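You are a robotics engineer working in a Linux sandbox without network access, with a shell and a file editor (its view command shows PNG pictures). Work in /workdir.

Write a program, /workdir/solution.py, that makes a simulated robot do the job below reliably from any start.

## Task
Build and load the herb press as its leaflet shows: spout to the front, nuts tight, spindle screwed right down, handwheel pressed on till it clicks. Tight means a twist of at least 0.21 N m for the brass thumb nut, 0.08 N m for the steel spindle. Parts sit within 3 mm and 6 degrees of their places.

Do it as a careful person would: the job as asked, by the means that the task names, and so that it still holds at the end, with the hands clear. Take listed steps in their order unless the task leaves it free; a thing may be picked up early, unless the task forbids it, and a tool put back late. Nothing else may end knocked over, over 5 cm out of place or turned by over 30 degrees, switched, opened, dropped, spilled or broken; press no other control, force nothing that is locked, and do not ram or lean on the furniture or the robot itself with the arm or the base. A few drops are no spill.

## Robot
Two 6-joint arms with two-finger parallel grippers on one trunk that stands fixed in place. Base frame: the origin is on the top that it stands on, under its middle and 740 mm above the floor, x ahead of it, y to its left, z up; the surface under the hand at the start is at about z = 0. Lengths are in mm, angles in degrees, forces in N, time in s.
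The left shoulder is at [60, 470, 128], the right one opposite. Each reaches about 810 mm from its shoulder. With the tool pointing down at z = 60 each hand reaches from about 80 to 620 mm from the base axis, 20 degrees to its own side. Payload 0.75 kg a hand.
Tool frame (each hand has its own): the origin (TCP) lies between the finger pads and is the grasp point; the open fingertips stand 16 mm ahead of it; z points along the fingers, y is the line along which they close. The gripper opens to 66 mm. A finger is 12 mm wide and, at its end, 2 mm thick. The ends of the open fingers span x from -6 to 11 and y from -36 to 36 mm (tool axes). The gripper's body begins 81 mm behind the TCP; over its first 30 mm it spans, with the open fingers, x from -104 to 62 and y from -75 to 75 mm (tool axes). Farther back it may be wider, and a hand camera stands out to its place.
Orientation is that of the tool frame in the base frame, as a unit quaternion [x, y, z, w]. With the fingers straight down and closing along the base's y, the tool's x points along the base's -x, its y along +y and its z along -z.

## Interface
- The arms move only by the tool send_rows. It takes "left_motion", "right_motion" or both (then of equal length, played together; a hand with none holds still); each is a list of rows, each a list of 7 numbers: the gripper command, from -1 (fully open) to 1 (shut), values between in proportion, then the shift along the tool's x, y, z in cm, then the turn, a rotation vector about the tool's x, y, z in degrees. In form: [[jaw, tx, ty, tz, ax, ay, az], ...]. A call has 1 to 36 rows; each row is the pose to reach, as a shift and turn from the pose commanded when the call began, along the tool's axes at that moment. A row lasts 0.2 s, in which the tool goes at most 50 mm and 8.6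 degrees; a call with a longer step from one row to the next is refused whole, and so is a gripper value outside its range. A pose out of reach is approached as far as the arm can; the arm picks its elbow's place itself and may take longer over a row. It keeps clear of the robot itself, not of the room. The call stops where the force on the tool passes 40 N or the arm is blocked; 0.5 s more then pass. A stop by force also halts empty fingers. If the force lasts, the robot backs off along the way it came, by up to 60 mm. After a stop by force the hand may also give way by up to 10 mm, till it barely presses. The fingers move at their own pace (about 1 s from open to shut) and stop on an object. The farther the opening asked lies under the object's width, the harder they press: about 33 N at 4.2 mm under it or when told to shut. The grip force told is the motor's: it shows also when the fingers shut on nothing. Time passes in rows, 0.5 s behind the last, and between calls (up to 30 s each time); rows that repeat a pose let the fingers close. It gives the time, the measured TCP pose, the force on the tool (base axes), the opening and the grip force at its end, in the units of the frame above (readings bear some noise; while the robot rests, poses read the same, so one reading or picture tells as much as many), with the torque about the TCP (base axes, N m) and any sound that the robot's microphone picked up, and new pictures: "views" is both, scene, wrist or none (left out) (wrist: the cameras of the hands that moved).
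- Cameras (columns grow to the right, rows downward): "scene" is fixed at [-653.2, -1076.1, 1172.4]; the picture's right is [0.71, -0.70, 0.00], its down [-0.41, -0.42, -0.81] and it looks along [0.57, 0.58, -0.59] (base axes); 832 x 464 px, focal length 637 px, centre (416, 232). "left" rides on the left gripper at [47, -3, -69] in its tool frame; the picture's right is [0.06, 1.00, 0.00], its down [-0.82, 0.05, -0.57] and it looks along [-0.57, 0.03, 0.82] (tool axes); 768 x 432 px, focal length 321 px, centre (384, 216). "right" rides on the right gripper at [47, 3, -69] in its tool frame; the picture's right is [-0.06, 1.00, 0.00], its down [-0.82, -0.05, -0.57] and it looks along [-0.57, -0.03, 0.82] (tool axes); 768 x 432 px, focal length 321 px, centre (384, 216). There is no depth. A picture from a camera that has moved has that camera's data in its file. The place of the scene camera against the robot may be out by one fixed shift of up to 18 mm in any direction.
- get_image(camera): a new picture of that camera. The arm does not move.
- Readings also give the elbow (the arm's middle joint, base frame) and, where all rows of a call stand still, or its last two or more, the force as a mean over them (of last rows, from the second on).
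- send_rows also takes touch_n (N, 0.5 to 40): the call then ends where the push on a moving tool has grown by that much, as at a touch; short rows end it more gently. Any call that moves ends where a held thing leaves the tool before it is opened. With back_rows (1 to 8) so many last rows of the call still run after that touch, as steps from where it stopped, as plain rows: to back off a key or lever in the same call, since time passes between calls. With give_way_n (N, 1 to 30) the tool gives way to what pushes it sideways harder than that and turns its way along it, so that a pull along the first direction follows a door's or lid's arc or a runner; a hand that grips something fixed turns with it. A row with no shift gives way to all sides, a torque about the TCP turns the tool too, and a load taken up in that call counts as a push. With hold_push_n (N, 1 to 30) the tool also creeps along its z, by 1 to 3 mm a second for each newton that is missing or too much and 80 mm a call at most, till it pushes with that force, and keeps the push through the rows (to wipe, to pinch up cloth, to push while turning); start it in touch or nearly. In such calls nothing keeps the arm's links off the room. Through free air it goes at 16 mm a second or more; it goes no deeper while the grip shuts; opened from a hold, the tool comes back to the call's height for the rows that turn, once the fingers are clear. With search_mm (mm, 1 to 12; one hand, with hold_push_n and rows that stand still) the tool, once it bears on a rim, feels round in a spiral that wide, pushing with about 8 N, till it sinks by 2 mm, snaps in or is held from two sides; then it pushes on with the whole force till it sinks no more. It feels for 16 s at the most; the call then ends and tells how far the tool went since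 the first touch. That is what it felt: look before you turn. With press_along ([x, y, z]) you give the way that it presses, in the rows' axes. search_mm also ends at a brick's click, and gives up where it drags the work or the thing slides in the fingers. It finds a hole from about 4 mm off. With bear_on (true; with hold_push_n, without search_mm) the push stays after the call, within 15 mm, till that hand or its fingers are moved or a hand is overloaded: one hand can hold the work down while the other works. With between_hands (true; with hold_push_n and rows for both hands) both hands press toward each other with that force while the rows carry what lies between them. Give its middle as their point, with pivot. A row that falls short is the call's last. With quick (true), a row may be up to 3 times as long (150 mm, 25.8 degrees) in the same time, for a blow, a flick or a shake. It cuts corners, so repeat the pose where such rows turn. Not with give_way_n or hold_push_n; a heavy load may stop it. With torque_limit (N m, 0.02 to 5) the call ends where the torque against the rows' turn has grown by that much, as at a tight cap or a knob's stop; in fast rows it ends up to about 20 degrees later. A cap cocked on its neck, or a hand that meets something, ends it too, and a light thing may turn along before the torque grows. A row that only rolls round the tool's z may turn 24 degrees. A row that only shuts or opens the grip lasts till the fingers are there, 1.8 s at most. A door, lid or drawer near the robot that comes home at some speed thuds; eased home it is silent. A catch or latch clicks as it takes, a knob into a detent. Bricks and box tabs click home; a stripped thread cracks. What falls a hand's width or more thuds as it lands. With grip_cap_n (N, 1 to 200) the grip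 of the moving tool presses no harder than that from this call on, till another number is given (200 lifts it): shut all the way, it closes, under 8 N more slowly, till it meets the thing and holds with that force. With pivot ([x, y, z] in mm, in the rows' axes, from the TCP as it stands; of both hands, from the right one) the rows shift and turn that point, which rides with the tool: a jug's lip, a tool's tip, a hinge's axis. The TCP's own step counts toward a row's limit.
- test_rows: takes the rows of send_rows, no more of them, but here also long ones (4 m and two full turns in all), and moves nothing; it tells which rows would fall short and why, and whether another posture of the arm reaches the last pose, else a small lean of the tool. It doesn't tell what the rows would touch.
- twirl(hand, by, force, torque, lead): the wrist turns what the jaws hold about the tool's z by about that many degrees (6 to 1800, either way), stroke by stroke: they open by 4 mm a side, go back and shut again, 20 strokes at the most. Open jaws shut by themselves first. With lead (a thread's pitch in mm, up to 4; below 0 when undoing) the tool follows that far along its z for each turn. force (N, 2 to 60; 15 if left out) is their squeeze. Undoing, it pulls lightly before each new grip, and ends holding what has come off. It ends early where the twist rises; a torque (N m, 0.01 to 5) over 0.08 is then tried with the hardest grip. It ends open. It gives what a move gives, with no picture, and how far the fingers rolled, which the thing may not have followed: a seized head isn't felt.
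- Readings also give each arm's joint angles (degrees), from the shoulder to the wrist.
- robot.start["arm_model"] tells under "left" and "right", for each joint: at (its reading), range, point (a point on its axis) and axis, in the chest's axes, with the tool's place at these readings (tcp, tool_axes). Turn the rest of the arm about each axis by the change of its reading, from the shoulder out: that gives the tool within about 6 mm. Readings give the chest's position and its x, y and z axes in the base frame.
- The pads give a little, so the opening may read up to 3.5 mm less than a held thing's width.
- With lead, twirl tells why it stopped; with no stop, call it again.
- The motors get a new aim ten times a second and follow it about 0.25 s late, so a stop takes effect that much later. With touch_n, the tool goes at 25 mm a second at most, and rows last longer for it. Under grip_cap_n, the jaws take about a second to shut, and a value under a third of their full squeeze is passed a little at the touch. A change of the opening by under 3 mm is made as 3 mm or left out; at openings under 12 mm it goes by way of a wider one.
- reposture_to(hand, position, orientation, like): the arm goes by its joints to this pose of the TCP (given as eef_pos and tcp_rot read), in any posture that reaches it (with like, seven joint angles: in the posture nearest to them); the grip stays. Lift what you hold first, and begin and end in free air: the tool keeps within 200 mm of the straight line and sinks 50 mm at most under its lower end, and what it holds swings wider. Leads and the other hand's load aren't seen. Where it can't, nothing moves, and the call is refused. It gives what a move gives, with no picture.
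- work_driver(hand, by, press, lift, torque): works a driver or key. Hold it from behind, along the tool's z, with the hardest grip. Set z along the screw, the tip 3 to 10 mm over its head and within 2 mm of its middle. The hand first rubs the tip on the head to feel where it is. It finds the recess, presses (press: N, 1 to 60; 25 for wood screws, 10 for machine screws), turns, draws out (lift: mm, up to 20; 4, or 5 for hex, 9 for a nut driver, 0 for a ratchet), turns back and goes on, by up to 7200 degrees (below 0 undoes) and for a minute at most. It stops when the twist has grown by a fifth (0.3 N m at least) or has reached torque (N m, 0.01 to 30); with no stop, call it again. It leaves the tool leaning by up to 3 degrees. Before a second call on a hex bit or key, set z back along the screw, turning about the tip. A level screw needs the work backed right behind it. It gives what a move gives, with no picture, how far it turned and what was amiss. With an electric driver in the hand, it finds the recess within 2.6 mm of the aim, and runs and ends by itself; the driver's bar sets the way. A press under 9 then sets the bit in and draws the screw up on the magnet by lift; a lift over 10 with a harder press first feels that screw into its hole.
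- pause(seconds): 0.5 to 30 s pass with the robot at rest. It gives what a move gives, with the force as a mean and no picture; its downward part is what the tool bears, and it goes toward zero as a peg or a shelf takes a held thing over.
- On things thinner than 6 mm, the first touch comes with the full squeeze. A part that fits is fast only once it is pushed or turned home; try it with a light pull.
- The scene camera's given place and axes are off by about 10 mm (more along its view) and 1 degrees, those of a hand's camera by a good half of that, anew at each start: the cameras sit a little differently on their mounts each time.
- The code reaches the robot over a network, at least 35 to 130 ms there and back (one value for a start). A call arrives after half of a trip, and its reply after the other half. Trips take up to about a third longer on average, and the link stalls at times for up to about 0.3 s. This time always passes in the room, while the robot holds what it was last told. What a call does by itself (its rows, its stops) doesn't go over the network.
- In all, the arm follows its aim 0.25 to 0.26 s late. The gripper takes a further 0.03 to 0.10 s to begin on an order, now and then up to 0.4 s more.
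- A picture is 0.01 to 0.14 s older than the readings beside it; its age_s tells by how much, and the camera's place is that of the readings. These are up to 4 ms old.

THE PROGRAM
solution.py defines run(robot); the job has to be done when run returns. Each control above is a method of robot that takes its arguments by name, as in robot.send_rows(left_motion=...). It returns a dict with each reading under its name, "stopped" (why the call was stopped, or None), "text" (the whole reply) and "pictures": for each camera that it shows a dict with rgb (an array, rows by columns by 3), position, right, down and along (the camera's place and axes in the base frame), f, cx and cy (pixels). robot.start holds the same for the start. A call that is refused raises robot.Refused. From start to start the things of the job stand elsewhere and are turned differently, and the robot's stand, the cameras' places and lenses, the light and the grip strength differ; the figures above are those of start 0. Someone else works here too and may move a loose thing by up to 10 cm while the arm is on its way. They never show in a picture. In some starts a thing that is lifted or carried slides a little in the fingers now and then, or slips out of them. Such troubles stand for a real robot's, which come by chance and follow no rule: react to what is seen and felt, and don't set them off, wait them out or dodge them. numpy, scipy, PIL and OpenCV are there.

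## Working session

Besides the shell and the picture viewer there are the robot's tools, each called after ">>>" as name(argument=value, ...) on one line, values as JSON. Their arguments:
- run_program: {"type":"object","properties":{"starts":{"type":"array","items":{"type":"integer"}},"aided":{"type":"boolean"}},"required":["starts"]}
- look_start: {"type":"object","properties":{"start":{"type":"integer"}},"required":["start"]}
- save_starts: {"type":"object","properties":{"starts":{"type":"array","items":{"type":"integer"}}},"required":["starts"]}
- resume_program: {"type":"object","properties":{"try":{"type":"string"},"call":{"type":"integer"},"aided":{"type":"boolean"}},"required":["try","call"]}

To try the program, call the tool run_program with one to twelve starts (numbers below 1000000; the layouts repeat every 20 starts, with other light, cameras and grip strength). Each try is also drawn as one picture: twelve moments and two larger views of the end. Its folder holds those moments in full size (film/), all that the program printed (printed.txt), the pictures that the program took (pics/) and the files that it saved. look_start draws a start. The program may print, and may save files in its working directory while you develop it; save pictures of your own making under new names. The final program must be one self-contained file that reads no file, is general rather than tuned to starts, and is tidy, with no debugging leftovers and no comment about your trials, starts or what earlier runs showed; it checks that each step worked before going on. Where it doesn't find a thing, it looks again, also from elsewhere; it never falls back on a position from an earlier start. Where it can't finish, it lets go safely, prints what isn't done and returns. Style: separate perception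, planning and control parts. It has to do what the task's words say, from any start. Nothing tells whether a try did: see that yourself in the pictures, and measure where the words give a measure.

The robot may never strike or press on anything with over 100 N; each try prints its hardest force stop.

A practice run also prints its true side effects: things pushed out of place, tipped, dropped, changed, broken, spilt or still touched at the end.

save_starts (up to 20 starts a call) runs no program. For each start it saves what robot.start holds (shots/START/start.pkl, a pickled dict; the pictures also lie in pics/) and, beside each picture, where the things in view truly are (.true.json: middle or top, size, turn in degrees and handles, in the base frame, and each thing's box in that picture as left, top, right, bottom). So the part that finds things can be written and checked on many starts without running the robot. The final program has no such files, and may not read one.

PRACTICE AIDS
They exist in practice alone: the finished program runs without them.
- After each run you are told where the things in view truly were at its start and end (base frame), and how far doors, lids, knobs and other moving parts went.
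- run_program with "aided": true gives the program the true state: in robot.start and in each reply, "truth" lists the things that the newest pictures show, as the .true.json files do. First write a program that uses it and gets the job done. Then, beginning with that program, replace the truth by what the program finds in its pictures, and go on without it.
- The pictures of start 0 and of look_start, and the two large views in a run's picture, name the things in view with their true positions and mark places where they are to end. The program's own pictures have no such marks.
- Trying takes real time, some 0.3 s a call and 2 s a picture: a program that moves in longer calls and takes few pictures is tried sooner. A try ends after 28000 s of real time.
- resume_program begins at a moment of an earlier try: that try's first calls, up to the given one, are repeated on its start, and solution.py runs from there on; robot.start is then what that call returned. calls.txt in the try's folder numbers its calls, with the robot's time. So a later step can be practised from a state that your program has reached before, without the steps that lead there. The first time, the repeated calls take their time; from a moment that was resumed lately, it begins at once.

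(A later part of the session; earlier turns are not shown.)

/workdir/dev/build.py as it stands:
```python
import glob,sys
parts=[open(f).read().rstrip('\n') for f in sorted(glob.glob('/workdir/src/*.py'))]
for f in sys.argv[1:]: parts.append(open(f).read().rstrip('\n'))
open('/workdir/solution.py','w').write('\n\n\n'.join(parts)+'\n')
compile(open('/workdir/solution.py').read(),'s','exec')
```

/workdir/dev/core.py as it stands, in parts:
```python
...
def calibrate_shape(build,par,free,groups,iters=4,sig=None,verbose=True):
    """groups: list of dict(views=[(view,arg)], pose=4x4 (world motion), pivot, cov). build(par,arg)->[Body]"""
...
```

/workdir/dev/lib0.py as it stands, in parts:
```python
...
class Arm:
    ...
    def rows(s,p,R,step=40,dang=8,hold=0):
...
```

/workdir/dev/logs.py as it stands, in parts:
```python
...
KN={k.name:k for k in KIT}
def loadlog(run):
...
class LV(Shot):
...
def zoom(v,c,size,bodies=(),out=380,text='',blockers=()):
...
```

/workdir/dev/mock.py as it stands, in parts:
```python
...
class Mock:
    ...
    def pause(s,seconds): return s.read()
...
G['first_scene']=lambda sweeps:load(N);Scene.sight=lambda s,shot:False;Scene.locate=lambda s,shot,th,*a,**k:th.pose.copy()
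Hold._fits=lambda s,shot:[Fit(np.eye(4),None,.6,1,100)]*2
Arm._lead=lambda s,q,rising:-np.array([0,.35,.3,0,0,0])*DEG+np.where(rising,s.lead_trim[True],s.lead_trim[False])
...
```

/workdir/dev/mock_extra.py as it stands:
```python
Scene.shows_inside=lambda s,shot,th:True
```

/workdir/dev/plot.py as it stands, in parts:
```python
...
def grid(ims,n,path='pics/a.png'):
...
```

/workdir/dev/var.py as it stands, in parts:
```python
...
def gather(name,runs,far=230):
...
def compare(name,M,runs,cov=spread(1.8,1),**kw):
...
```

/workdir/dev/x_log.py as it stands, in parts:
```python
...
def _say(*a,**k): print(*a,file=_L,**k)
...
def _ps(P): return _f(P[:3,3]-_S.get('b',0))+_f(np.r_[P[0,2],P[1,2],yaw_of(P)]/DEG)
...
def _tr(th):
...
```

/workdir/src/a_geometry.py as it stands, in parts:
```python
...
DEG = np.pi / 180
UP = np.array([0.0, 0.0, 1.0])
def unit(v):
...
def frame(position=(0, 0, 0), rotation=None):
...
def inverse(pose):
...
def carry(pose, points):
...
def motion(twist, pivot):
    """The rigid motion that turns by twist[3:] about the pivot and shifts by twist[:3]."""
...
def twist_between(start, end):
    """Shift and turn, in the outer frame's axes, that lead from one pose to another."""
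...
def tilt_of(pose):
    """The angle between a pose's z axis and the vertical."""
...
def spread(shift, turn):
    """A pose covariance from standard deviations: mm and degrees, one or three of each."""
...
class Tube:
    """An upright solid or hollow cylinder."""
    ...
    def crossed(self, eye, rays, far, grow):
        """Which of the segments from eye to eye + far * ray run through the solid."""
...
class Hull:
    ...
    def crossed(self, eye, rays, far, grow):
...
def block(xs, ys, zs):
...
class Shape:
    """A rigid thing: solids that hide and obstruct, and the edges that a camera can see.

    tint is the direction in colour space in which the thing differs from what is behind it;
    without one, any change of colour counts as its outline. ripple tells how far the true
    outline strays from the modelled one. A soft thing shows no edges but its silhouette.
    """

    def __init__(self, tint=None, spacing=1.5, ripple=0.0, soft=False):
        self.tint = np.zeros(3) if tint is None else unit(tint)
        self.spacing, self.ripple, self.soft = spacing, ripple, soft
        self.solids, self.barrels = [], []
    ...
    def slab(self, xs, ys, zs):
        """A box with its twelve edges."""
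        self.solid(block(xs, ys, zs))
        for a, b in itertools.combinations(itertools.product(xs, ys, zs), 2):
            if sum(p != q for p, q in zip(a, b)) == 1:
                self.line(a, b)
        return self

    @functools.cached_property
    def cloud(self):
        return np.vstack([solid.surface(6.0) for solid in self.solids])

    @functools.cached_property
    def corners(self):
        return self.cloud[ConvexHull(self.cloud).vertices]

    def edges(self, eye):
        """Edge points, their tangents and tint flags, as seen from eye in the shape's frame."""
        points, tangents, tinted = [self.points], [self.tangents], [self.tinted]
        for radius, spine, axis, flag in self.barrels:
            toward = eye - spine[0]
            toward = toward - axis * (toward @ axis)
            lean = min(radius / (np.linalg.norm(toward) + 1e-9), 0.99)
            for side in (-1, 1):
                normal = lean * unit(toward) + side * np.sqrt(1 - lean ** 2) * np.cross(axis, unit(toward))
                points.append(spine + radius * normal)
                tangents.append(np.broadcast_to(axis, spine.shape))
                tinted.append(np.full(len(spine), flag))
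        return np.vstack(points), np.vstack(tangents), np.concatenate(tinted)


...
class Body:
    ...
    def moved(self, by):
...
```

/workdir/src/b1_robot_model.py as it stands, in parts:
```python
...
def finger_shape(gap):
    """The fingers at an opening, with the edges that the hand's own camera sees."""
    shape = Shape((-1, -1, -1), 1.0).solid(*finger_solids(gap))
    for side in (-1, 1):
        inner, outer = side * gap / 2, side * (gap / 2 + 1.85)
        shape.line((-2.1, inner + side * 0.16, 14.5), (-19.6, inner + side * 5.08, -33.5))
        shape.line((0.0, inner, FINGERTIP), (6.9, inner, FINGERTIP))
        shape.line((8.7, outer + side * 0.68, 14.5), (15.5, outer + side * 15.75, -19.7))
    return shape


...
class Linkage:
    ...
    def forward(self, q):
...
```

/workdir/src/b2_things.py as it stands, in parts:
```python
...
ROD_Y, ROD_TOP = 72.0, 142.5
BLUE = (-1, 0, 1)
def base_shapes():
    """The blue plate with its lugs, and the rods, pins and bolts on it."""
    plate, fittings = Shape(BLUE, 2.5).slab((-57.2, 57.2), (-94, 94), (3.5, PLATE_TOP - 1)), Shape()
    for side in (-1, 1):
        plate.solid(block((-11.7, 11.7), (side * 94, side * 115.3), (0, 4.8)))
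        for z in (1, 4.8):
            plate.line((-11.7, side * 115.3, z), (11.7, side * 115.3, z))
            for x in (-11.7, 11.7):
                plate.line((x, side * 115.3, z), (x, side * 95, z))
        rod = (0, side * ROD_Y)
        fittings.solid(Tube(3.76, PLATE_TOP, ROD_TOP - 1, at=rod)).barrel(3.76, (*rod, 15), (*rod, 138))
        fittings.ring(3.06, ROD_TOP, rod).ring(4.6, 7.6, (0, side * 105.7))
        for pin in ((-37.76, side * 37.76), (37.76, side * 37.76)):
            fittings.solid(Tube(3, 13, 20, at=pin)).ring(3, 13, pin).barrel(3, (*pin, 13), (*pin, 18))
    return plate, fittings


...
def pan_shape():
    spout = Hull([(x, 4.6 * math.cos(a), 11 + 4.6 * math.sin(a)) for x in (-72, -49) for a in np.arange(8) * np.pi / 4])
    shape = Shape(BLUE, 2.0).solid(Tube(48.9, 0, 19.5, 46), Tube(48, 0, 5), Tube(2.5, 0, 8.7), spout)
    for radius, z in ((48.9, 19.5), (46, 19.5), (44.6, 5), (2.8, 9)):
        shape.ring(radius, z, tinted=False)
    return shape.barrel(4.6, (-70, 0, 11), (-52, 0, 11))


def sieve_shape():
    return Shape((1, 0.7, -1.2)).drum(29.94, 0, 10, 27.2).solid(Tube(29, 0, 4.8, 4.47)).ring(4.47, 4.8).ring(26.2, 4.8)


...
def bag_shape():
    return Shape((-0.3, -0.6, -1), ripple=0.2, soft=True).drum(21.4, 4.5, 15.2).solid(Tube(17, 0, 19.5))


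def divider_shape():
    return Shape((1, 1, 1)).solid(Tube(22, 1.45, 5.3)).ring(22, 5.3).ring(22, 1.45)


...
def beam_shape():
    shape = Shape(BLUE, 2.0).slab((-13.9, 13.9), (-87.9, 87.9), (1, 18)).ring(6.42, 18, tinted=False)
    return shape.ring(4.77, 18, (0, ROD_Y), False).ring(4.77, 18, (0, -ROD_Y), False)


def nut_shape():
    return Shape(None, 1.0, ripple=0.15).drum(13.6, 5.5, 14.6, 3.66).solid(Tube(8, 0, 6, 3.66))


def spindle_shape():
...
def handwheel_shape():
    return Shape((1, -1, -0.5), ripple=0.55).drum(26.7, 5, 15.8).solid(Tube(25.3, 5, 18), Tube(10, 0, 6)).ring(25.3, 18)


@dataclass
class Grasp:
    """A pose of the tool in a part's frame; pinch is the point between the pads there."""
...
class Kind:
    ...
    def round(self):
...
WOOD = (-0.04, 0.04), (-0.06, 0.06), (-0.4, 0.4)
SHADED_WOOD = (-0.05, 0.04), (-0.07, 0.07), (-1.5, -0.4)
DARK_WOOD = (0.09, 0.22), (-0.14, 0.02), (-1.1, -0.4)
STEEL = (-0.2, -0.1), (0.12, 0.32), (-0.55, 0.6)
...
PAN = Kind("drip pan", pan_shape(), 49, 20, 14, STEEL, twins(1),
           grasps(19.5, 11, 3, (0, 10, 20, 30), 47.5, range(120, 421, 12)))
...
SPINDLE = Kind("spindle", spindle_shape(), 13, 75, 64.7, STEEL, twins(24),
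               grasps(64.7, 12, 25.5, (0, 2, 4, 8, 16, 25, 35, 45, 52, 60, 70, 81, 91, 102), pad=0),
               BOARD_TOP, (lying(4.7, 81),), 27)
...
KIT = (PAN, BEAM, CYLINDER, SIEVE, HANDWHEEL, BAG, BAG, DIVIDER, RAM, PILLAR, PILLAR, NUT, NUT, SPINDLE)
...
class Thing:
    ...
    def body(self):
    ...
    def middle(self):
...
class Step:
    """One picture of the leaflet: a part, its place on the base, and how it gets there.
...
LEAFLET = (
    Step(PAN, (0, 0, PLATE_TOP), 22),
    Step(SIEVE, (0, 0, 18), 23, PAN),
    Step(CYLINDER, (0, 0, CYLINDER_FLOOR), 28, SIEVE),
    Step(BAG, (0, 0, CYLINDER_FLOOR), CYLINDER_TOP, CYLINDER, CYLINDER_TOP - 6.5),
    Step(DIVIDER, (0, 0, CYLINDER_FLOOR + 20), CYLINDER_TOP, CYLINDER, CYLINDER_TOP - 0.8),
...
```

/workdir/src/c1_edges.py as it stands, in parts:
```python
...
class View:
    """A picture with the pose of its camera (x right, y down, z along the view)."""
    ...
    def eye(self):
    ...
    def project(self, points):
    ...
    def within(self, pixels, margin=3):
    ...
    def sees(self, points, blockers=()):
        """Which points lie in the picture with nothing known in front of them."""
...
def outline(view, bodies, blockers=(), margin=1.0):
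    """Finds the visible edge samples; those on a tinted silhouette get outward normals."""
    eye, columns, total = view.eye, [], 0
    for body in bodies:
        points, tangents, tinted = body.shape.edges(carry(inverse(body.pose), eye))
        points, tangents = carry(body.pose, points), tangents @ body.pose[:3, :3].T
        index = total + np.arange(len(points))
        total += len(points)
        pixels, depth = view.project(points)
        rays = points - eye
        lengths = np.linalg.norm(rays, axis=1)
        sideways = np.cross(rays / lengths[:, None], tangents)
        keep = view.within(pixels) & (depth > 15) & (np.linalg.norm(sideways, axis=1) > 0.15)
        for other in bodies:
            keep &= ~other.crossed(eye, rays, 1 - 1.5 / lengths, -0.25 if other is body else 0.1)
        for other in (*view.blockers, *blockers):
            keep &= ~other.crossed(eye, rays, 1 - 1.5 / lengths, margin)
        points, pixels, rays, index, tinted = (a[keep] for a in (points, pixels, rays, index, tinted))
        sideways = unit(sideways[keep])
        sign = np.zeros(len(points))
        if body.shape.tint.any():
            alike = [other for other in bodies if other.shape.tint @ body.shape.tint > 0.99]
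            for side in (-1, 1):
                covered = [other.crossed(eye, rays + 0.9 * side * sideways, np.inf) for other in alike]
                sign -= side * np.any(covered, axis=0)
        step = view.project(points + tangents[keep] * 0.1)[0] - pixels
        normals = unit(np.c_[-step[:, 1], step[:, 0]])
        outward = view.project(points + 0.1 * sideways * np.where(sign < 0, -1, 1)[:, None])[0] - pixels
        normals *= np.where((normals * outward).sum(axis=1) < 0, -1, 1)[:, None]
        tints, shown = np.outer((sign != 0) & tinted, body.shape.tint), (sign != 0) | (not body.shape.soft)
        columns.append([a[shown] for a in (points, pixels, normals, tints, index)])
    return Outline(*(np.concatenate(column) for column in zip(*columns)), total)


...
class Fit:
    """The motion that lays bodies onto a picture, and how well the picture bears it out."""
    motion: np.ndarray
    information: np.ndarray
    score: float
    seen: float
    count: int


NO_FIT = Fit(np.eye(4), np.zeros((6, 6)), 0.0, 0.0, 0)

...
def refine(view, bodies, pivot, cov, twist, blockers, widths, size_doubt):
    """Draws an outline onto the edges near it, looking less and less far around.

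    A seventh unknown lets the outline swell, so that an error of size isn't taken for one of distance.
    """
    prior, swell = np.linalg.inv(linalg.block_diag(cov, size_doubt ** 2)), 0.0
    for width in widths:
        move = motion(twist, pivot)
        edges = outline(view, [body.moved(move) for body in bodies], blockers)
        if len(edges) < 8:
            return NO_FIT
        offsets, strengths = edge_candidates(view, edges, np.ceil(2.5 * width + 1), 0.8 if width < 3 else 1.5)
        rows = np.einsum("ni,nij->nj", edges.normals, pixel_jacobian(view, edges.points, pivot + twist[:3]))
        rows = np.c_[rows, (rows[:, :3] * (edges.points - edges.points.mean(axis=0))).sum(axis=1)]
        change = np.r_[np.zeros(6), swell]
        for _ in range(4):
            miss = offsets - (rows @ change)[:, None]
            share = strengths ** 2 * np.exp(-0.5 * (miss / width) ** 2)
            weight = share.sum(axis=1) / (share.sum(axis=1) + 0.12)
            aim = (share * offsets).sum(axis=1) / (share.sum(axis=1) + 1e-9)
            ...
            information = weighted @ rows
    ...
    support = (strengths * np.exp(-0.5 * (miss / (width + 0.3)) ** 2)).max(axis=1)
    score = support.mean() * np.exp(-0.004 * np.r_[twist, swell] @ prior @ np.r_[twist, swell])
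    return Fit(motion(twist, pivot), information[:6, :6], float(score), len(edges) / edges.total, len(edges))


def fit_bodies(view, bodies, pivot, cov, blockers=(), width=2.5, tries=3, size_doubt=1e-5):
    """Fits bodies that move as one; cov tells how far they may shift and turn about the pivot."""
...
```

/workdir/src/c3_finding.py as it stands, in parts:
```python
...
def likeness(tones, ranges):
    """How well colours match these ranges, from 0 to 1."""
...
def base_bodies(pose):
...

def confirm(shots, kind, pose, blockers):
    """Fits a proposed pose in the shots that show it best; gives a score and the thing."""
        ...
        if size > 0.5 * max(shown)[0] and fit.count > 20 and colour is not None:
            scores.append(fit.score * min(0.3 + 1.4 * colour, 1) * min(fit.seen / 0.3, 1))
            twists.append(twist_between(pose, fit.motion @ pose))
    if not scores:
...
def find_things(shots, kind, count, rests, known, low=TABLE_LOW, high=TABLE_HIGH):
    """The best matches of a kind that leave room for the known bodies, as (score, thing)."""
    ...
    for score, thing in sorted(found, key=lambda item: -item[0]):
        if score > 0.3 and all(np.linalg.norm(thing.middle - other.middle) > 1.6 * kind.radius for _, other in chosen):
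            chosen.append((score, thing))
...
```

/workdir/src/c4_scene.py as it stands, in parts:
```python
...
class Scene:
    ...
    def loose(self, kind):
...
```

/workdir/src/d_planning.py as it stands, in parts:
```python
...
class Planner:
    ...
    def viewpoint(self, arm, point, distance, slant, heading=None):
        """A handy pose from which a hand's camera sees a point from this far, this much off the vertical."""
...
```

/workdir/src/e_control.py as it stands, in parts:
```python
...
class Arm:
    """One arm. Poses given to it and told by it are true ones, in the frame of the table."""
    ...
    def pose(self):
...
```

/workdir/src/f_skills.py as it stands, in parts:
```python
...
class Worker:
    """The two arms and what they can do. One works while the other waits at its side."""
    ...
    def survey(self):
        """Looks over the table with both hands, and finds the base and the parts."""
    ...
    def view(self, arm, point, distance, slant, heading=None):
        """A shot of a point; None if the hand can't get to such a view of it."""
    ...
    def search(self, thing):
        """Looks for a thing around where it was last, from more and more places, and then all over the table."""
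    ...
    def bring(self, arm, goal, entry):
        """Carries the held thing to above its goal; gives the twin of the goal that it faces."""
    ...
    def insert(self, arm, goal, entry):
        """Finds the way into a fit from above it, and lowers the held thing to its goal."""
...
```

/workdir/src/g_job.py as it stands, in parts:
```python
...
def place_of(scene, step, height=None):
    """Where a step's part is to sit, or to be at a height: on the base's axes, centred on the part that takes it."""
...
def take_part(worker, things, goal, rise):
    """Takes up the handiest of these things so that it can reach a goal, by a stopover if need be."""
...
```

```bash
cd /workdir && export OMP_NUM_THREADS=1 && python3 - <<'E'
import sys;sys.path.insert(0,'dev');from ed import sub
sub('b2_',"Shape((1, 0.7, -1.2))","Shape()","Shape((-0.3, -0.6, -1), ripple=0.2, soft=True)","Shape(ripple=0.2, soft=True)","Shape((1, 1, 1))","Shape()",
"Shape((1, -1, -0.5), ripple=0.55)","Shape(ripple=0.55)",
('''    shape = Shape(BLUE, 2.0).slab((-13.9''','''def nut_shape'''),'''    shape = Shape(2.0).slab((-13.9, 13.9), (-87.9, 87.9), (1, 18))
    return shape.ring(6.42, 18).ring(4.77, 18, (0, ROD_Y)).ring(4.77, 18, (0, -ROD_Y))


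''',"Shape(BLUE, 2.5)","Shape(2.5, BLUE)",
('''    shape = Shape(BLUE, 2.0).solid(Tube(48.9''','''def sieve_shape'''),'''    shape = Shape(2.0, BLUE).solid(Tube(48.9, 0, 19.5, 46), Tube(48, 0, 5), Tube(2.5, 0, 8.7), spout)
    return shape.ring(48.9, 19.5).ring(46, 19.5).ring(44.6, 5).ring(2.8, 9).barrel(4.6, (-70, 0, 11), (-52, 0, 11))


''',"Shape(None, 1.0","Shape(1.0")
sub('b1_',"Shape((-1, -1, -1), 1.0)","Shape(1.0, (-1, -1, -1))")
sub('a_',('''    tint is the direction in colour''','''    @functools.cached_property
    def cloud'''),'''    spacing is that of the samples along its edges. tint is the direction in colour space in which
    the thing differs from what lies behind its straight edges; without one, any change of colour counts.
    ripple tells how far the true outline strays from the modelled one. A soft thing shows only its silhouette.
    """

    def __init__(self, spacing=1.5, tint=(0, 0, 0), ripple=0.0, soft=False):
        self.spacing, self.tint, self.ripple, self.soft = spacing, unit(tint), ripple, soft
        self.solids, self.barrels = [], []
        self.points, self.tangents = np.zeros((0, 3)), np.zeros((0, 3))
        self.straight = np.zeros(0, bool)

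    def _add(self, points, tangents, straight):
        self.points = np.vstack([self.points, points])
        self.tangents = np.vstack([self.tangents, np.broadcast_to(tangents, points.shape)])
        self.straight = np.r_[self.straight, np.full(len(points), straight)]
        return self

    def _fractions(self, length):
        count = max(int(round(length) / self.spacing), 3)
        return (np.arange(count) + 0.5) / count

    def solid(self, *solids):
        self.solids += solids
        return self

    def ring(self, radius, z, at=(0, 0)):
        angles = 2 * np.pi * self._fractions(max(2 * np.pi * round(radius), 12 * self.spacing))
        c, s = np.cos(angles), np.sin(angles)
        points = np.c_[at[0] + radius * c, at[1] + radius * s, np.full(len(c), z)]
        return self._add(points, np.c_[-s, c, 0 * c], False)

    def line(self, a, b):
        a, b = np.array(a, float), np.array(b, float)
        return self._add(a + np.outer(self._fractions(np.linalg.norm(b - a)), b - a), unit(b - a), True)

    def barrel(self, radius, a, b):
        """The two side lines of a cylinder from a to b, which depend on the viewpoint."""
        a, b = np.array(a, float), np.array(b, float)
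        self.barrels.append((radius, a + np.outer(self._fractions(np.linalg.norm(b - a)), b - a), unit(b - a)))
        return self

    def drum(self, radius, z0, z1, bore=0.0):
        """An upright cylinder with its rims and side lines."""
        self.solid(Tube(radius, z0, z1, bore)).ring(radius, z1).ring(radius, z0).barrel(radius, z0 * UP, z1 * UP)
        return self.ring(bore, z1) if bore else self

    def slab(self, xs, ys, zs):
        """A box with its twelve edges."""
        self.solid(block(xs, ys, zs))
        for a, b in itertools.combinations(itertools.product(xs, ys, zs), 2):
            if sum(p != q for p, q in zip(a, b)) == 1:
                self.line(a, b)
        return self

''',('''        """Edge points, their tangents and tint flags''','''@dataclass
class Body'''),'''        """Edge points, their tangents and which lie on straight edges, as seen from eye in the shape's frame."""
        points, tangents = [self.points], [self.tangents]
        for radius, spine, axis in self.barrels:
            toward = eye - spine[0]
            toward = toward - axis * (toward @ axis)
            lean = min(radius / (np.linalg.norm(toward) + 1e-9), 0.99)
            for side in (-1, 1):
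                normal = lean * unit(toward) + side * np.sqrt(1 - lean ** 2) * np.cross(axis, unit(toward))
                points.append(spine + radius * normal)
                tangents.append(np.broadcast_to(axis, spine.shape))
        points = np.vstack(points)
        return points, np.vstack(tangents), np.r_[self.straight, np.ones(len(points) - len(self.points), bool)]


''')
sub('c1_',"points, tangents, tinted = body","points, tangents, straight = body","points, pixels, rays, index, tinted = (a[keep] for a in (points, pixels, rays, index, tinted))","points, pixels, rays, index, straight = (a[keep] for a in (points, pixels, rays, index, straight))",
('''        if body.shape.tint.any():
''','''        step = view.project'''),'''        if body.shape.tint.any() or body.shape.soft:
            for side in (-1, 1):
                sign -= side * body.crossed(eye, rays + 0.9 * side * sideways, np.inf)
''',"(sign != 0) & tinted","(sign != 0) & straight")
E
cat dev/det2.py; cat > dev/t7.py <<'E'
from var import *
R=['033_start23','033_start20','032_start7','032_start3','030_start1']
def wheel(p): return Shape(ripple=.55).drum(p['R'],p['z0'],p['z']).solid(Tube(p['T'],5,p['tz']),Tube(10,0,6)).ring(p['T'],p['tz'])
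def spindle(p):
    S=Shape(1.).drum(p['R'],p['c0'],p['c1']).solid(Tube(p['sr'],60,74),Tube(p['tr'],25,52),Tube(p['pr'],.5,30))
    return S.ring(p['top'],p['tz']).barrel(p['sr'],(0,0,65),(0,0,74)).barrel(p['tr'],(0,0,28),(0,0,47)).barrel(p['pr'],(0,0,3),(0,0,22))
for name,build,P in (('handwheel',wheel,dict(R=26.7,z0=5,z=15.8,T=25.3,tz=18)),('spindle',spindle,dict(R=12.5,c0=51.2,c1=64.7,sr=4.7,tr=5.5,pr=4.7,top=3.9,tz=75))):
    D=gather(name,R[:4],far=260);G=[]
    for v,Q,tag,bl in D:
        w=View(dict(rgb=v.rgb,f=v.focal,cx=384,cy=216),inverse(Q)@v.pose,[b.moved(inverse(Q)) for b in v.blockers+bl]);G.append(dict(views=[(w,None)],pose=frame(),pivot=np.zeros(3),cov=spread((.5,.5,.25),(.15,.15,1))*.15))
    for rep in range(2):calibrate_shape(lambda p,a:[Body(build(p))],P,list(P),G,iters=4,verbose=rep,sig={k:1 for k in P})
    compare(name,{'new':build(P)},R[:4],spread(1.8,1 if KN[name].tilt_shows else (.2,.2,1)),far=190)
    if name=='handwheel': ims=[zoom(v,carry(Q,(0,0,12)),75,b,340,tag) for v,Q,tag,bl in D[::len(D)//4][:4] for b in([],[Body(build(P),Q)])]
grid(ims,4)
E
timeout 550 python3 dev/t7.py
```

```text
from surv import *
ims=[]
for s,n in((3,'spindle'),(10,'spindle'),(13,'spindle'),(10,'cylinder'),(6,'cylinder')):
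    shots,T,B=loadsurvey(s);k=KN[n];t=[t for t in T if t['name'].endswith(n)][0];c=np.array(t['centre'],float)
    rest=k.tipped[0] if n=='spindle' else frame()
    P=proposals(shots,k,rest,TABLE_LOW,TABLE_HIGH,30);d=[np.linalg.norm(Thing(k,p).middle-c) for p in P];i=np.argmin(d)
    sc,th=confirm(shots,k,P[i],base_bodies(B));print(s,n,len(P),i,round(d[i],1),round(sc,2),np.linalg.norm(th.middle-c).round(1))
    V=sorted([v for v in shots if v.sees(c[None])[0]],key=lambda v:np.linalg.norm(v.eye-c))[:4]
    for v in V:
        p,dd=v.project(c);sz=110*v.focal/dd;z=190/sz
        im=cv2.warpAffine(v.rgb[:,:,::-1],np.array([[1/z,0,p[0]-sz/2],[0,1/z,p[1]-sz/2]]),(190,190),flags=cv2.INTER_CUBIC|cv2.WARP_INVERSE_MAP);ims.append(im.copy())
        e=outline(v,[th.body])
        for q in e.pixels[::2]:cv2.circle(im,tuple(((q-p+sz/2)*z*8).astype(int)),5,(0,255,0),-1,cv2.LINE_AA,3)
        f=fit_bodies(v,[th.body],th.middle,spread(2,(.3,.3,3)));print('   ',round(f.score,2),round(f.seen,2),face_likeness(v,th),v.tones(carry(th.pose,[(0,0,58)])))
        ims.append(im)
    while len(ims)%8: ims.append(0*ims[0])
grid(ims,8)
rms 0.92 {} R=27.17(0.02) z0=6.74(0.08) z=15.62(0.06) T=26.10(0.02) tz=17.57(0.05)
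new 
   t 6 sc[0.53 0.54 0.55] topxy[0.4 1.1 1.1] foot[0.4 1.  1. ] z[0.1 0.5 0.8] 
   p 9 sc[0.57 0.59 0.63] topxy[0.4 0.6 0.8] foot[0.4 0.6 0.8] z[0.  0.5 0.7] 
   h 10 sc[0.56 0.56 0.58] topxy[0.5 0.6 0.9] foot[0.4 0.6 0.8] z[-0.6 -0.1  0.6]
rms 0.61 {} R=12.72(0.01) c0=50.97(0.03) c1=64.12(0.03) sr=4.86(0.01) tr=5.69(0.02) pr=4.71(0.03) top=3.91(0.01) tz=74.60(0.03)
new 
   t 17 sc[0.44 0.47 0.5 ] topxy[0.9 1.5 1.6] foot[0.9 1.3 2.8] z[0.1 0.8 1. ] 
   p 35 sc[0.41 0.53 0.58] topxy[0.6 1.1 1.2] foot[0.8 1.2 1.4] z[-0.7 -0.2  0.7] 
   h 6 sc[0.43 0.43 0.49] topxy[0.7 1.1 1.4] foot[0.8 1.2 1.3] z[-1.  -0.4  0.3]
```

View /workdir/pics/a.png

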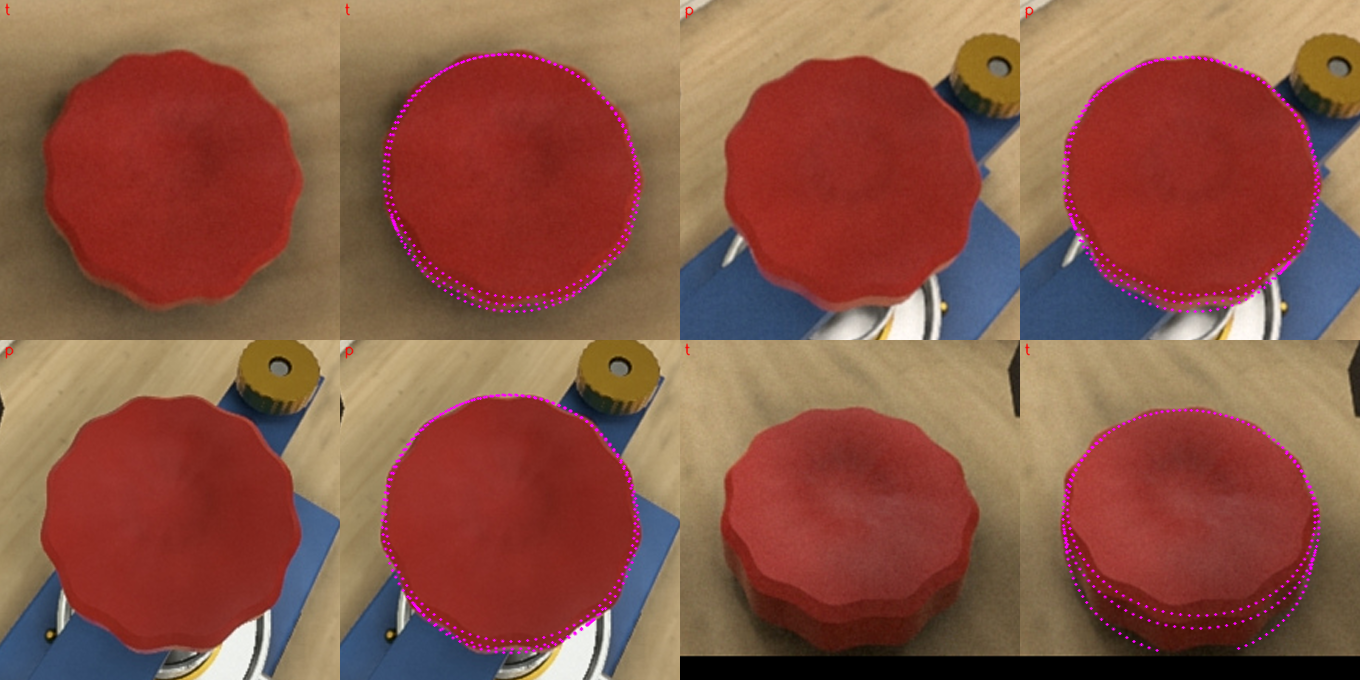

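```bash
cd /workdir && export OMP_NUM_THREADS=1 && python3 - <<'E'
import sys;sys.path.insert(0,'dev');from ed import sub
sub('b2_',("def spindle_shape","@dataclass\nclass Grasp"),'''def spindle_shape():
    shape = Shape(1.0).drum(12.72, 51, 64.1).solid(Tube(4.86, 60, 73.8), Tube(5.7, 25, 52), Tube(4.7, 0.5, 30))
    shape.barrel(4.86, (0, 0, 65), (0, 0, 74)).barrel(5.7, (0, 0, 28), (0, 0, 47)).barrel(4.7, (0, 0, 3), (0, 0, 22))
    return shape.ring(3.9, 74.6)


def handwheel_shape():
    return Shape(ripple=0.55).drum(27.2, 6.7, 15.6).solid(Tube(26.1, 6.7, 17.6), Tube(10, 0, 7)).ring(26.1, 17.6)


''',"13, 75, 64.7, STEEL","13, 75, 64.1, STEEL")
sub('e_',"            if not played or np.abs(self.aim - self.q).max() > 8 * DEG:\n","""            astray = np.linalg.norm(twist_between(self.linkage.forward(aim), self.linkage.forward(self.q))[:3])
            if not played or astray > 45 or np.abs(aim - self.q)[3::2].max() > 15 * DEG:
""")
E
cat dev/det.py; cat > dev/det3.py <<'E'
from logs import *
# survey finder on full logs: the first 18 shots
for r in sys.argv[1:]:
    P,B=loadlog(r);shots=[LV(p) for p in P[:18]];T={}
    for p in P[:18]:
        for t in p['truth'] or []: T[t['name'],tuple(t['centre'])]=t
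    known=base_bodies(B);o=[]
    for kind,count in Counter(KIT).items():
        rests=[frame(kind.level*UP),*kind.tipped*(kind is SPINDLE)]
        F=find_things(shots,kind,count+1,rests,known);known=known+[t.body for _,t in F[:count]]
        C=[np.array(t['centre'])+B[:3,3]-[350,round(B[1,3]/50)*50,0] for t in T.values() if t['name'].split()[-1]==kind.name.split()[-1]]
        o.append(kind.name.split()[-1][:4]+' '+','.join(f'{s:.2f}/{min(np.linalg.norm(t.middle-(t.pose[:3,0]*10.5 if kind is PAN else 0)-c) for c in C):.0f}' for s,t in F))
    print(r,*o,sep=' | ',flush=True)
E
(timeout 550 python3 dev/det3.py 033_start23 033_start20 032_start7 > /tmp/a.txt & timeout 550 python3 dev/det3.py 022_start6 026_start1 016_start15 016_start2 > /tmp/b.txt; wait); cat /tmp/a.txt /tmp/b.txt
```

```text
from surv import *
from collections import Counter
ims=[]
for s in map(int,sys.argv[1:]):
    shots,T,B=loadsurvey(s);known=base_bodies(B);t0=time.time();out=[];things=[]
    for k,n in Counter(KIT).items():
        rests=[frame((0,0,k.level))]+([*k.tipped] if k is SPINDLE else [])
        F=find_things(shots,k,n+1,rests,known)
        tr=[t for t in T if KN.get(t['name'].split()[-1]) is k]
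        o=k.name.split()[-1]
        for i,(sc,th) in enumerate(F):
            c=th.middle-(th.pose[:3,0]*10.5 if k is PAN else 0);t=min(tr,key=lambda t:np.linalg.norm(c-t['centre']))
            o+=f' {sc:.2f}/{np.linalg.norm(c-t["centre"]):.0f}' if i<n else f' [{sc:.2f}]'
            if i<n:
                known.append(th.body);things.append(th)
                if not k.round:o+=f'y{wrap(yaw_of(th.pose)-yaw_of(truthpose(t)))/DEG:.0f}'
        out.append(o+(' MISSING' if len(F)<n else ''))
    M=TableMap(shots,known);print(s,'; '.join(out),round(time.time()-t0),len(M.cloud))
    im=np.dstack([np.minimum(M.room*4,255),M.height*.9,M.height*.9]).astype('u1');im=cv2.resize(im,None,fx=2.5,fy=2.5,interpolation=0)
    for b in known:
        for p in b.cloud: cv2.circle(im,tuple(((p[:2]-TABLE_LOW)/6*2.5)[::-1].astype(int)),1,(255,255,255),-1)
    ims.append(im[::-1,::-1])
grid(ims,3)
033_start23 | pan 0.67/1 | cros 0.74/0,0.31/281 | cyli 0.57/1 | siev 0.62/1 | hand 0.62/1 | bag 0.81/1,0.81/0 | divi 0.80/0 | ram 0.54/1 | pill 0.76/1,0.75/1 | nut 0.67/1,0.65/1 | spin 0.43/2,0.35/720
033_start20 | pan 0.66/0 | cros 0.76/1 | cyli 0.62/0 | siev 0.68/1 | hand 0.63/1 | bag 0.81/0,0.79/1 | divi 0.84/1 | ram 0.65/1 | pill 0.77/1,0.76/1 | nut 0.68/1,0.66/1 | spin 0.54/1,0.32/804
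032_start7 | pan 0.56/1 | cros 0.74/0,0.33/227 | cyli 0.40/1 | siev 0.65/1 | hand 0.59/1 | bag 0.78/0,0.76/1 | divi 0.83/1 | ram 0.46/1 | pill 0.75/1,0.75/1 | nut 0.67/1,0.66/1 | spin 0.52/1,0.38/346
022_start6 | pan 0.63/1 | cros 0.75/1,0.33/304 | cyli 0.44/0 | siev 0.69/1 | hand 0.65/1 | bag 0.79/0,0.76/0 | divi 0.81/1 | ram 0.66/1 | pill 0.81/1,0.79/0,0.31/562 | nut 0.72/1,0.69/1 | spin 0.57/1,0.38/330Traceback (most recent call last):
  File "/workdir/dev/det3.py", line 12, in <module>
    o.append(kind.name.split()[-1][:4]+' '+','.join(f'{s:.2f}/{min(np.linalg.norm(t.middle-(t.pose[:3,0]*10.5 if kind is PAN else 0)-c) for c in C):.0f}' for s,t in F))
                                           ~~~~~~~~^^^^^^^^^^^^^^^^^^^^^^^^^^^^^^^^^^^^^^^^^^^^^^^^^^^^^^^^^^^^^^^^^^^^^^^^^^^^^^^^^^^^^^^^^^^^^^^^^^^^^^^^^^^^^^^^^^^^
  File "/workdir/dev/det3.py", line 12, in <genexpr>
    o.append(kind.name.split()[-1][:4]+' '+','.join(f'{s:.2f}/{min(np.linalg.norm(t.middle-(t.pose[:3,0]*10.5 if kind is PAN else 0)-c) for c in C):.0f}' for s,t in F))
                                                               ~~~^^^^^^^^^^^^^^^^^^^^^^^^^^^^^^^^^^^^^^^^^^^^^^^^^^^^^^^^^^^^^^^^^^^^^^^^^^^^^^^^^
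ValueError: min() iterable argument is empty
```

```bash
cd /workdir && export OMP_NUM_THREADS=1 && cat > dev/t8.py <<'E'
from logs import *
ims=[]
for r in sys.argv[1:]:
    P,B=loadlog(r);shots=[LV(p) for p in P[:18]];known=base_bodies(B)+[Body(KN[n].shape,T) for n,T in P[18]['things'] if n!='spindle']
    for s,t in find_things(shots,SPINDLE,3,[frame(10*UP),*SPINDLE.tipped],known):
        V=sorted([v for v in shots if v.within(v.project(t.middle)[0],-40)],key=lambda v:-len(outline(v,[t.body],known))/np.linalg.norm(t.middle-v.eye)**.5)
        ims+=[zoom(v,t.middle,120,[t.body],220,f'{s:.2f} {t.middle[:2].round()} {len(V)}') for v in (V*2)[:2]]
grid(ims,6)
E
timeout 550 python3 dev/t8.py 033_start23 032_start7 022_start6 033_start20
```

```text
(no output)
```

View /workdir/pics/a.png

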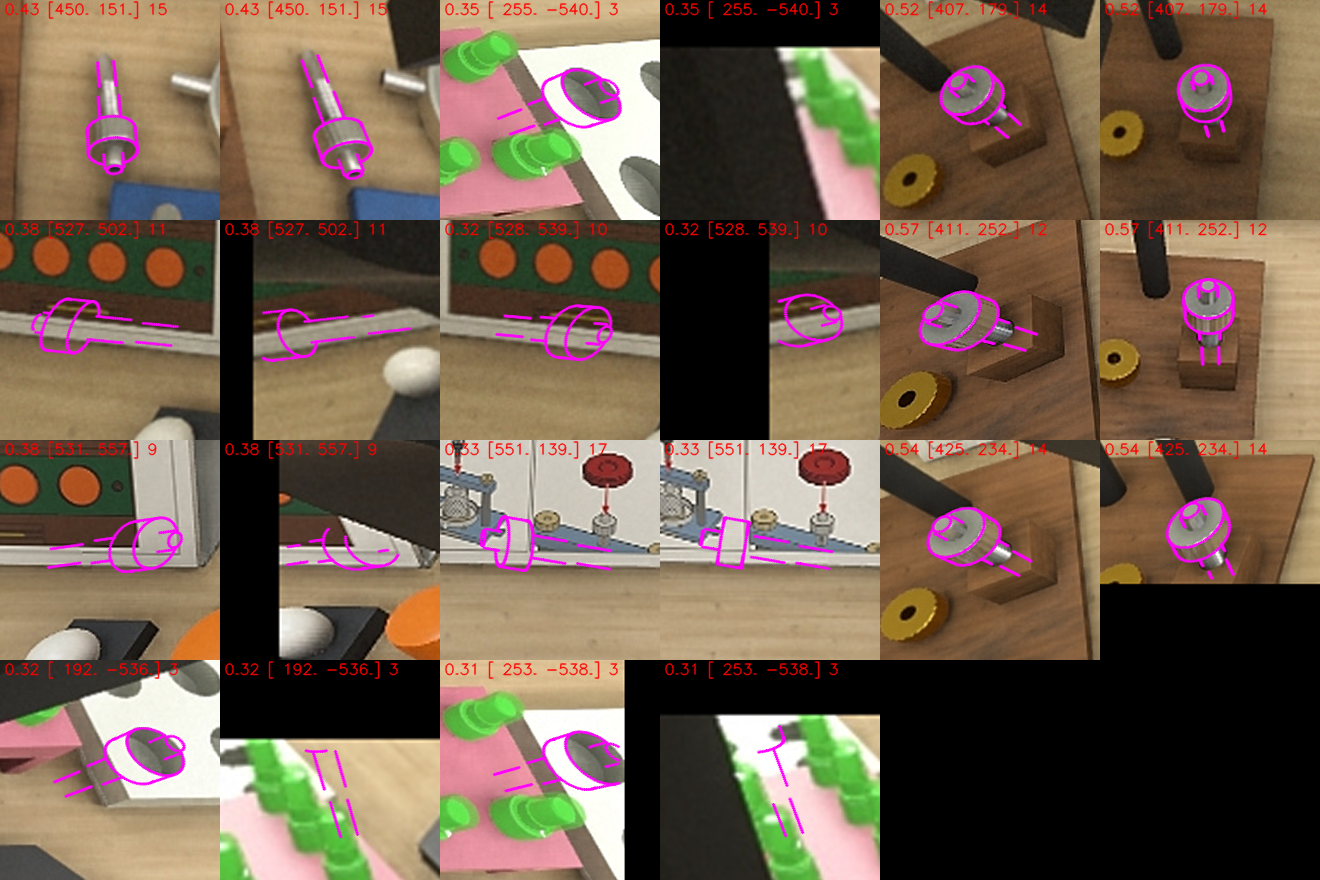

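```bash
cd /workdir && export OMP_NUM_THREADS=1 && python3 - <<'E'
import sys;sys.path.insert(0,'dev');from ed import sub
sub('c3_','def confirm(','''def bare_around(shot, thing, blockers):
    """How much of what a shot shows around a thing is wood, as it is around a loose part."""
    outward = (carry(thing.pose, thing.kind.shape.corners) - thing.middle) * [1, 1, 0]
    points = thing.middle * [1, 1, 0] + outward + 14 * unit(outward)
    tones = shot.tones(points[shot.sees(points, [*blockers, thing.body])])
    return np.max([likeness(tones, wood) for wood in (WOOD, SHADED_WOOD, DARK_WOOD)], axis=0).mean() if len(tones) else 1


def confirm(''','''            scores.append(fit.score * min(0.3 + 1.4 * colour, 1) * min(fit.seen / 0.3, 1))
''','''            doubts = 0.3 + 1.4 * colour, 0.5 + 0.7 * bare_around(shots[k], thing, blockers), fit.seen / 0.3
            scores.append(fit.score * np.minimum(doubts, 1).prod())
''')
E
sed -i 's/for c in C):.0f}/for c in C+[999]):.0f}/' dev/det3.py
(timeout 550 python3 dev/det3.py 033_start23 033_start20 032_start7 022_start6 > /tmp/a.txt & timeout 550 python3 dev/det3.py 026_start1 016_start15 016_start2 > /tmp/b.txt; wait); cat /tmp/a.txt /tmp/b.txt; grep -l "" runs/0[123]*/trace.txt | while read f; do grep -A4 -E "left the tool" $f | grep -E "left the|TROUBLE|find" | sed -E "s/ +/ /g; s/.*find/find/" | cut -c1-150 | tr '\n' ';' | sed "s|^|$f |; s/$/\n/"; done; for f in runs/03[23]*/trace.txt; do echo $f $(grep -c " gripped" $f) $(grep -E " hold " $f | sed -E 's/.*hold (True|False) [^[]*\[([^]]*)\].*/\2/' | awk '{if(($1*$1+$3*$3)>9||$5*$5>9)printf "(%s %s %s)",$1,$3,$5}'); done
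```

```text
033_start23 | pan 0.67/1 | cros 0.74/0 | cyli 0.57/1 | siev 0.62/1 | hand 0.62/1 | bag 0.81/1,0.81/0 | divi 0.80/0 | ram 0.54/1 | pill 0.76/1,0.75/1 | nut 0.67/1,0.65/1 | spin 0.43/2
033_start20 | pan 0.66/0 | cros 0.76/1 | cyli 0.62/0 | siev 0.68/1 | hand 0.63/1 | bag 0.81/0,0.79/1 | divi 0.84/1 | ram 0.65/1 | pill 0.77/1,0.73/1 | nut 0.68/1,0.66/1 | spin 0.54/1,0.32/804
032_start7 | pan 0.56/1 | cros 0.74/0,0.31/227 | cyli 0.40/1 | siev 0.65/1 | hand 0.59/1 | bag 0.78/0,0.76/1 | divi 0.83/1 | ram 0.46/1 | pill 0.75/1,0.75/1 | nut 0.67/1,0.66/1 | spin 0.52/1,0.38/346
022_start6 | pan 0.63/1 | cros 0.75/1,0.33/304 | cyli 0.44/0 | siev 0.69/1 | hand 0.65/1 | bag 0.79/0,0.76/0 | divi 0.81/1 | ram 0.66/1 | pill 0.81/1,0.79/0,0.31/562 | nut 0.72/1,0.69/1 | spin 0.57/1,0.37/330
026_start1 | pan  | cros  | cyli  | siev  | hand 0.60/2 | bag  | divi  | ram  | pill  | nut 0.49/1,0.42/1 | spin 0.58/1
016_start15 | pan 0.57/1 | cros 0.77/0,0.31/275 | cyli 0.50/0 | siev 0.69/1 | hand 0.62/1 | bag 0.78/1,0.76/1 | divi 0.86/0 | ram 0.49/1 | pill 0.78/0,0.77/0 | nut 0.71/1,0.71/1 | spin 0.55/1,0.42/390
016_start2 | pan 0.65/1 | cros 0.75/1,0.33/205 | cyli 0.42/0 | siev 0.56/0 | hand 0.57/1 | bag 0.81/1,0.80/1 | divi 0.79/1 | ram 0.63/1 | pill 0.70/1,0.68/2 | nut 0.65/1,0.61/1 | spin 0.49/1
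runs/011_start2/trace.txt  #234 send_rows {} STOP right joints allow a turn about the tool's z of: [180.0, -170.0] | stopped in row 4 (right hand): the held thing left the tool;
runs/017_start15/trace.txt  #61 send_rows {} STOP stopped in row 4 (right hand): the held thing left the tool; the commanded pose is now the measured one;find 2 [(np.float64(0.62), '[-43.6 -265.8 0.0][0.0 0.0 75.5]', ' err[-0.2 -0.0 -0.0] true[-46 -276 10] tilt 0 yaw -11.0')]; #81 send_rows {} STOP heard: thud | stopped in row 7 (right hand): the held thing left the tool; the commanded pose is now the measured one;find 2 [(np.float64(0.62), '[-44.9 -262.4 0.0][0.0 0.0 77.3]', ' err[-0.3 0.4 0.0] true[-47 -273 10] tilt 0 yaw -12.0')];
runs/017_start2/trace.txt  #435 send_rows {} STOP stops so far: 3, the hardest at 41 N | stopped in row 4 (left hand): the held thing left the tool; the commanded pose is now t;find 2 [(np.float64(0.61), '[48.5 228.0 10.0][0.0 0.0 0.0]', ' err[0.5 -1.0 -0.5] true[48 229 18] tilt 0')];
runs/026_start1/trace.txt  #120 send_rows {} STOP stopped in row 7 (right hand): the held thing left the tool; the commanded pose is now the measured one;
runs/032_start3/trace.txt  -159:0.35 -155:0.26 -151:0.26 -147:0.17 -144:0.15 -141:0.24 -138:0.29 -134:0.32 -131:0.30 -126:0.14 -123:0.16 -120:0.28 -117:0.27 -112:0.09 -108:0.12;
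runs/033_start23/trace.txt  #211 send_rows {} STOP heard: thud | stopped in row 6 (right hand): the held thing left the tool; the commanded pose is now the measured one; #211 TROUBLE the herb bag slipped from the fingers;find 2 [(np.float64(0.82), '[54.9 -132.9 0.0][0.0 0.0 0.0]', ' err[-0.1 0.1 0.0] true[55 -133 10] tilt 0')];
runs/032_start0/trace.txt 3
runs/032_start13/trace.txt 0
runs/032_start15/trace.txt 0
runs/032_start2/trace.txt 3 (1.2 8.8 0.7)(1.2 9.0 0.5)(-1.6 -3.6 -0.4)(-1.6 -3.8 -0.5)
runs/032_start3/trace.txt 15 (1.2 6.0 0.0)(1.3 6.3 0.4)
runs/032_start4/trace.txt 1
runs/032_start5/trace.txt 2 (1.5 5.8 -0.3)(1.7 6.1 -0.1)
runs/032_start7/trace.txt 19 (-1.2 -3.7 -0.3)(-1.0 -4.2 -0.2)(-2.5 -1.7 -0.6)(-2.9 -1.4 -0.6)
runs/032_start8/trace.txt 3
runs/032_start9/trace.txt 1 (1.4 5.2 0.4)(1.5 5.6 0.8)
runs/033_start20/trace.txt 17 (-2.0 -3.6 0.2)(-1.7 -4.2 0.2)(-2.8 -1.6 -0.7)(-3.3 -1.5 -1.1)
runs/033_start23/trace.txt 20
```

```bash
cd /workdir && export OMP_NUM_THREADS=1 && python3 - <<'E'
import sys;sys.path.insert(0,'dev');from ed import sub
sub('c1_','''    """The motion that lays bodies onto a picture, and how well the picture bears it out."""
    motion: np.ndarray
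    information: np.ndarray
    score: float
''','''    """The motion that lays bodies onto a picture, and how well the picture bears it out.

    score counts all edges alike; balanced gives as much weight to those in the direction that matches worst.
    """
    motion: np.ndarray
    information: np.ndarray
    score: float
    balanced: float
''',"0.0, 0.0, 0)","0.0, 0.0, 0.0, 0)",
('''    score = support.mean() * np.exp''','''def fit_bodies'''),'''    worst = linalg.eigvalsh(edges.normals.T * support @ edges.normals, edges.normals.T @ edges.normals + 0.1 * np.eye(2))[0]
    likely = np.exp(-0.004 * np.r_[twist, swell] @ prior @ np.r_[twist, swell])
    return Fit(motion(twist, pivot), information[:6, :6], likely * support.mean(), likely * (support.mean() + worst) / 2,
               len(edges) / edges.total, len(edges))


''')
sub('c3_',"scores.append(fit.score * np.min","scores.append(fit.balanced * np.min","if score > 0.3 and all","if score > 0.25 and all")
sub('/workdir/dev/mock.py',"None,.6,1,100","None,.6,.6,1,100")
E
(timeout 550 python3 dev/det3.py 033_start23 033_start20 032_start7 022_start6 > /tmp/a.txt & timeout 550 python3 dev/det3.py 032_start3 016_start15 016_start2 > /tmp/b.txt; wait); cat /tmp/a.txt /tmp/b.txt
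```

```text
033_start23 | pan 0.66/1 | cros 0.71/0 | cyli 0.55/1 | siev 0.61/1 | hand 0.61/1 | bag 0.81/1,0.80/0 | divi 0.78/0 | ram 0.52/1 | pill 0.70/1,0.69/1 | nut 0.65/1,0.63/1 | spin 0.41/2,0.26/776
033_start20 | pan 0.64/0 | cros 0.74/1 | cyli 0.61/0 | siev 0.67/1 | hand 0.62/1 | bag 0.81/0,0.79/1 | divi 0.83/1 | ram 0.64/1 | pill 0.72/1,0.68/1 | nut 0.66/1,0.65/1 | spin 0.50/1,0.28/804
032_start7 | pan 0.54/1 | cros 0.73/0 | cyli 0.37/1 | siev 0.63/1 | hand 0.58/1 | bag 0.77/0,0.75/1 | divi 0.81/1 | ram 0.43/1 | pill 0.70/1,0.69/1 | nut 0.65/1,0.64/1 | spin 0.50/1,0.26/346
022_start6 | pan 0.61/1 | cros 0.74/1,0.28/304 | cyli 0.41/0 | siev 0.68/1 | hand 0.65/1 | bag 0.78/0,0.75/0 | divi 0.79/1 | ram 0.64/1 | pill 0.76/1,0.74/0,0.27/562 | nut 0.71/1,0.68/1 | spin 0.54/1,0.28/184
032_start3 | pan 0.65/1 | cros 0.71/0 | cyli 0.49/1 | siev 0.63/1 | hand 0.61/1 | bag 0.79/1,0.78/0 | divi 0.79/0 | ram 0.48/1,0.25/788 | pill 0.72/1,0.72/1 | nut 0.65/1,0.64/1 | spin 0.47/2,0.29/733
016_start15 | pan 0.56/1 | cros 0.76/0 | cyli 0.48/0 | siev 0.68/1 | hand 0.61/1 | bag 0.77/1,0.75/1 | divi 0.85/0 | ram 0.47/1 | pill 0.72/0,0.72/0 | nut 0.70/1,0.70/1 | spin 0.52/1
016_start2 | pan 0.64/1 | cros 0.75/1,0.27/205 | cyli 0.40/0 | siev 0.54/0 | hand 0.57/1 | bag 0.81/1,0.80/1 | divi 0.77/1 | ram 0.61/1,0.28/593 | pill 0.64/1,0.61/2 | nut 0.62/1,0.59/1 | spin 0.47/1
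```

```bash
cd /workdir && export OMP_NUM_THREADS=1 && python3 - <<'E'
import sys;sys.path.insert(0,'dev');from ed import sub
sub('c3_',"if score > 0.25 and all","if score > 0.3 and all")
sub('f_',"found[0][0] > 0.45","found[0][0] > 0.4")
E
cat > dev/x_drop.py <<'E'
import random
_DROP=[None]
_pl=Arm._play
def _play(s,rows,**k):
    if _DROP[0] is not None and len(rows)>2:
        n,gap=_DROP[0];_DROP[0]=None;n=min(n,len(rows)-2);s.jaw=float(np.clip(1-2*gap/66,-1,1))
        for r in rows[n:]: r[0]=s.jaw
        _say('   drop at row',n,'of',len(rows))
    return _pl(s,rows,**k)
Arm._play=_play
def _run(R):
    w=Worker(R);w.survey();random.seed(int(w.scene.things[0].pose[0,3]));done=[]
    for st in [LEAFLET[i] for i in (10,11,7,8,13,6,2,1,4,3,12,9,10,11,13,6,2)]:
        try:
            L=[t for t in w.scene.loose(st.kind) if not t.lost and tilt_of(t.pose)<.2 and np.linalg.norm(t.middle[:2]-w.scene.base[:2,3])>110];L=[t for t in L if t not in done] or L
            if not L: continue
            goal=place_of(w.scene,Step(st.kind,st.place,st.entry),st.release);_say('====',st.kind.name)
            arm,th=take_part(w,L,goal,st.entry+6-goal[2,3]);done.append(th);_DROP[0]=random.randint(0,3),w.hold.grasp.width+12
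            try: w.bring(arm,goal,st.entry)
            except Trouble: pass
            w.hold=None;th.lost=True;_say('   LOST at',_ps(th.pose));R.pause(seconds=2)
            try: w.search(th)
            except Trouble: pass
            _say('   LANDED',_tr(th))
        except Trouble: w.hold=None
E
python3 dev/build.py dev/x_log.py dev/x_drop.py
```

```text
(no output)
```

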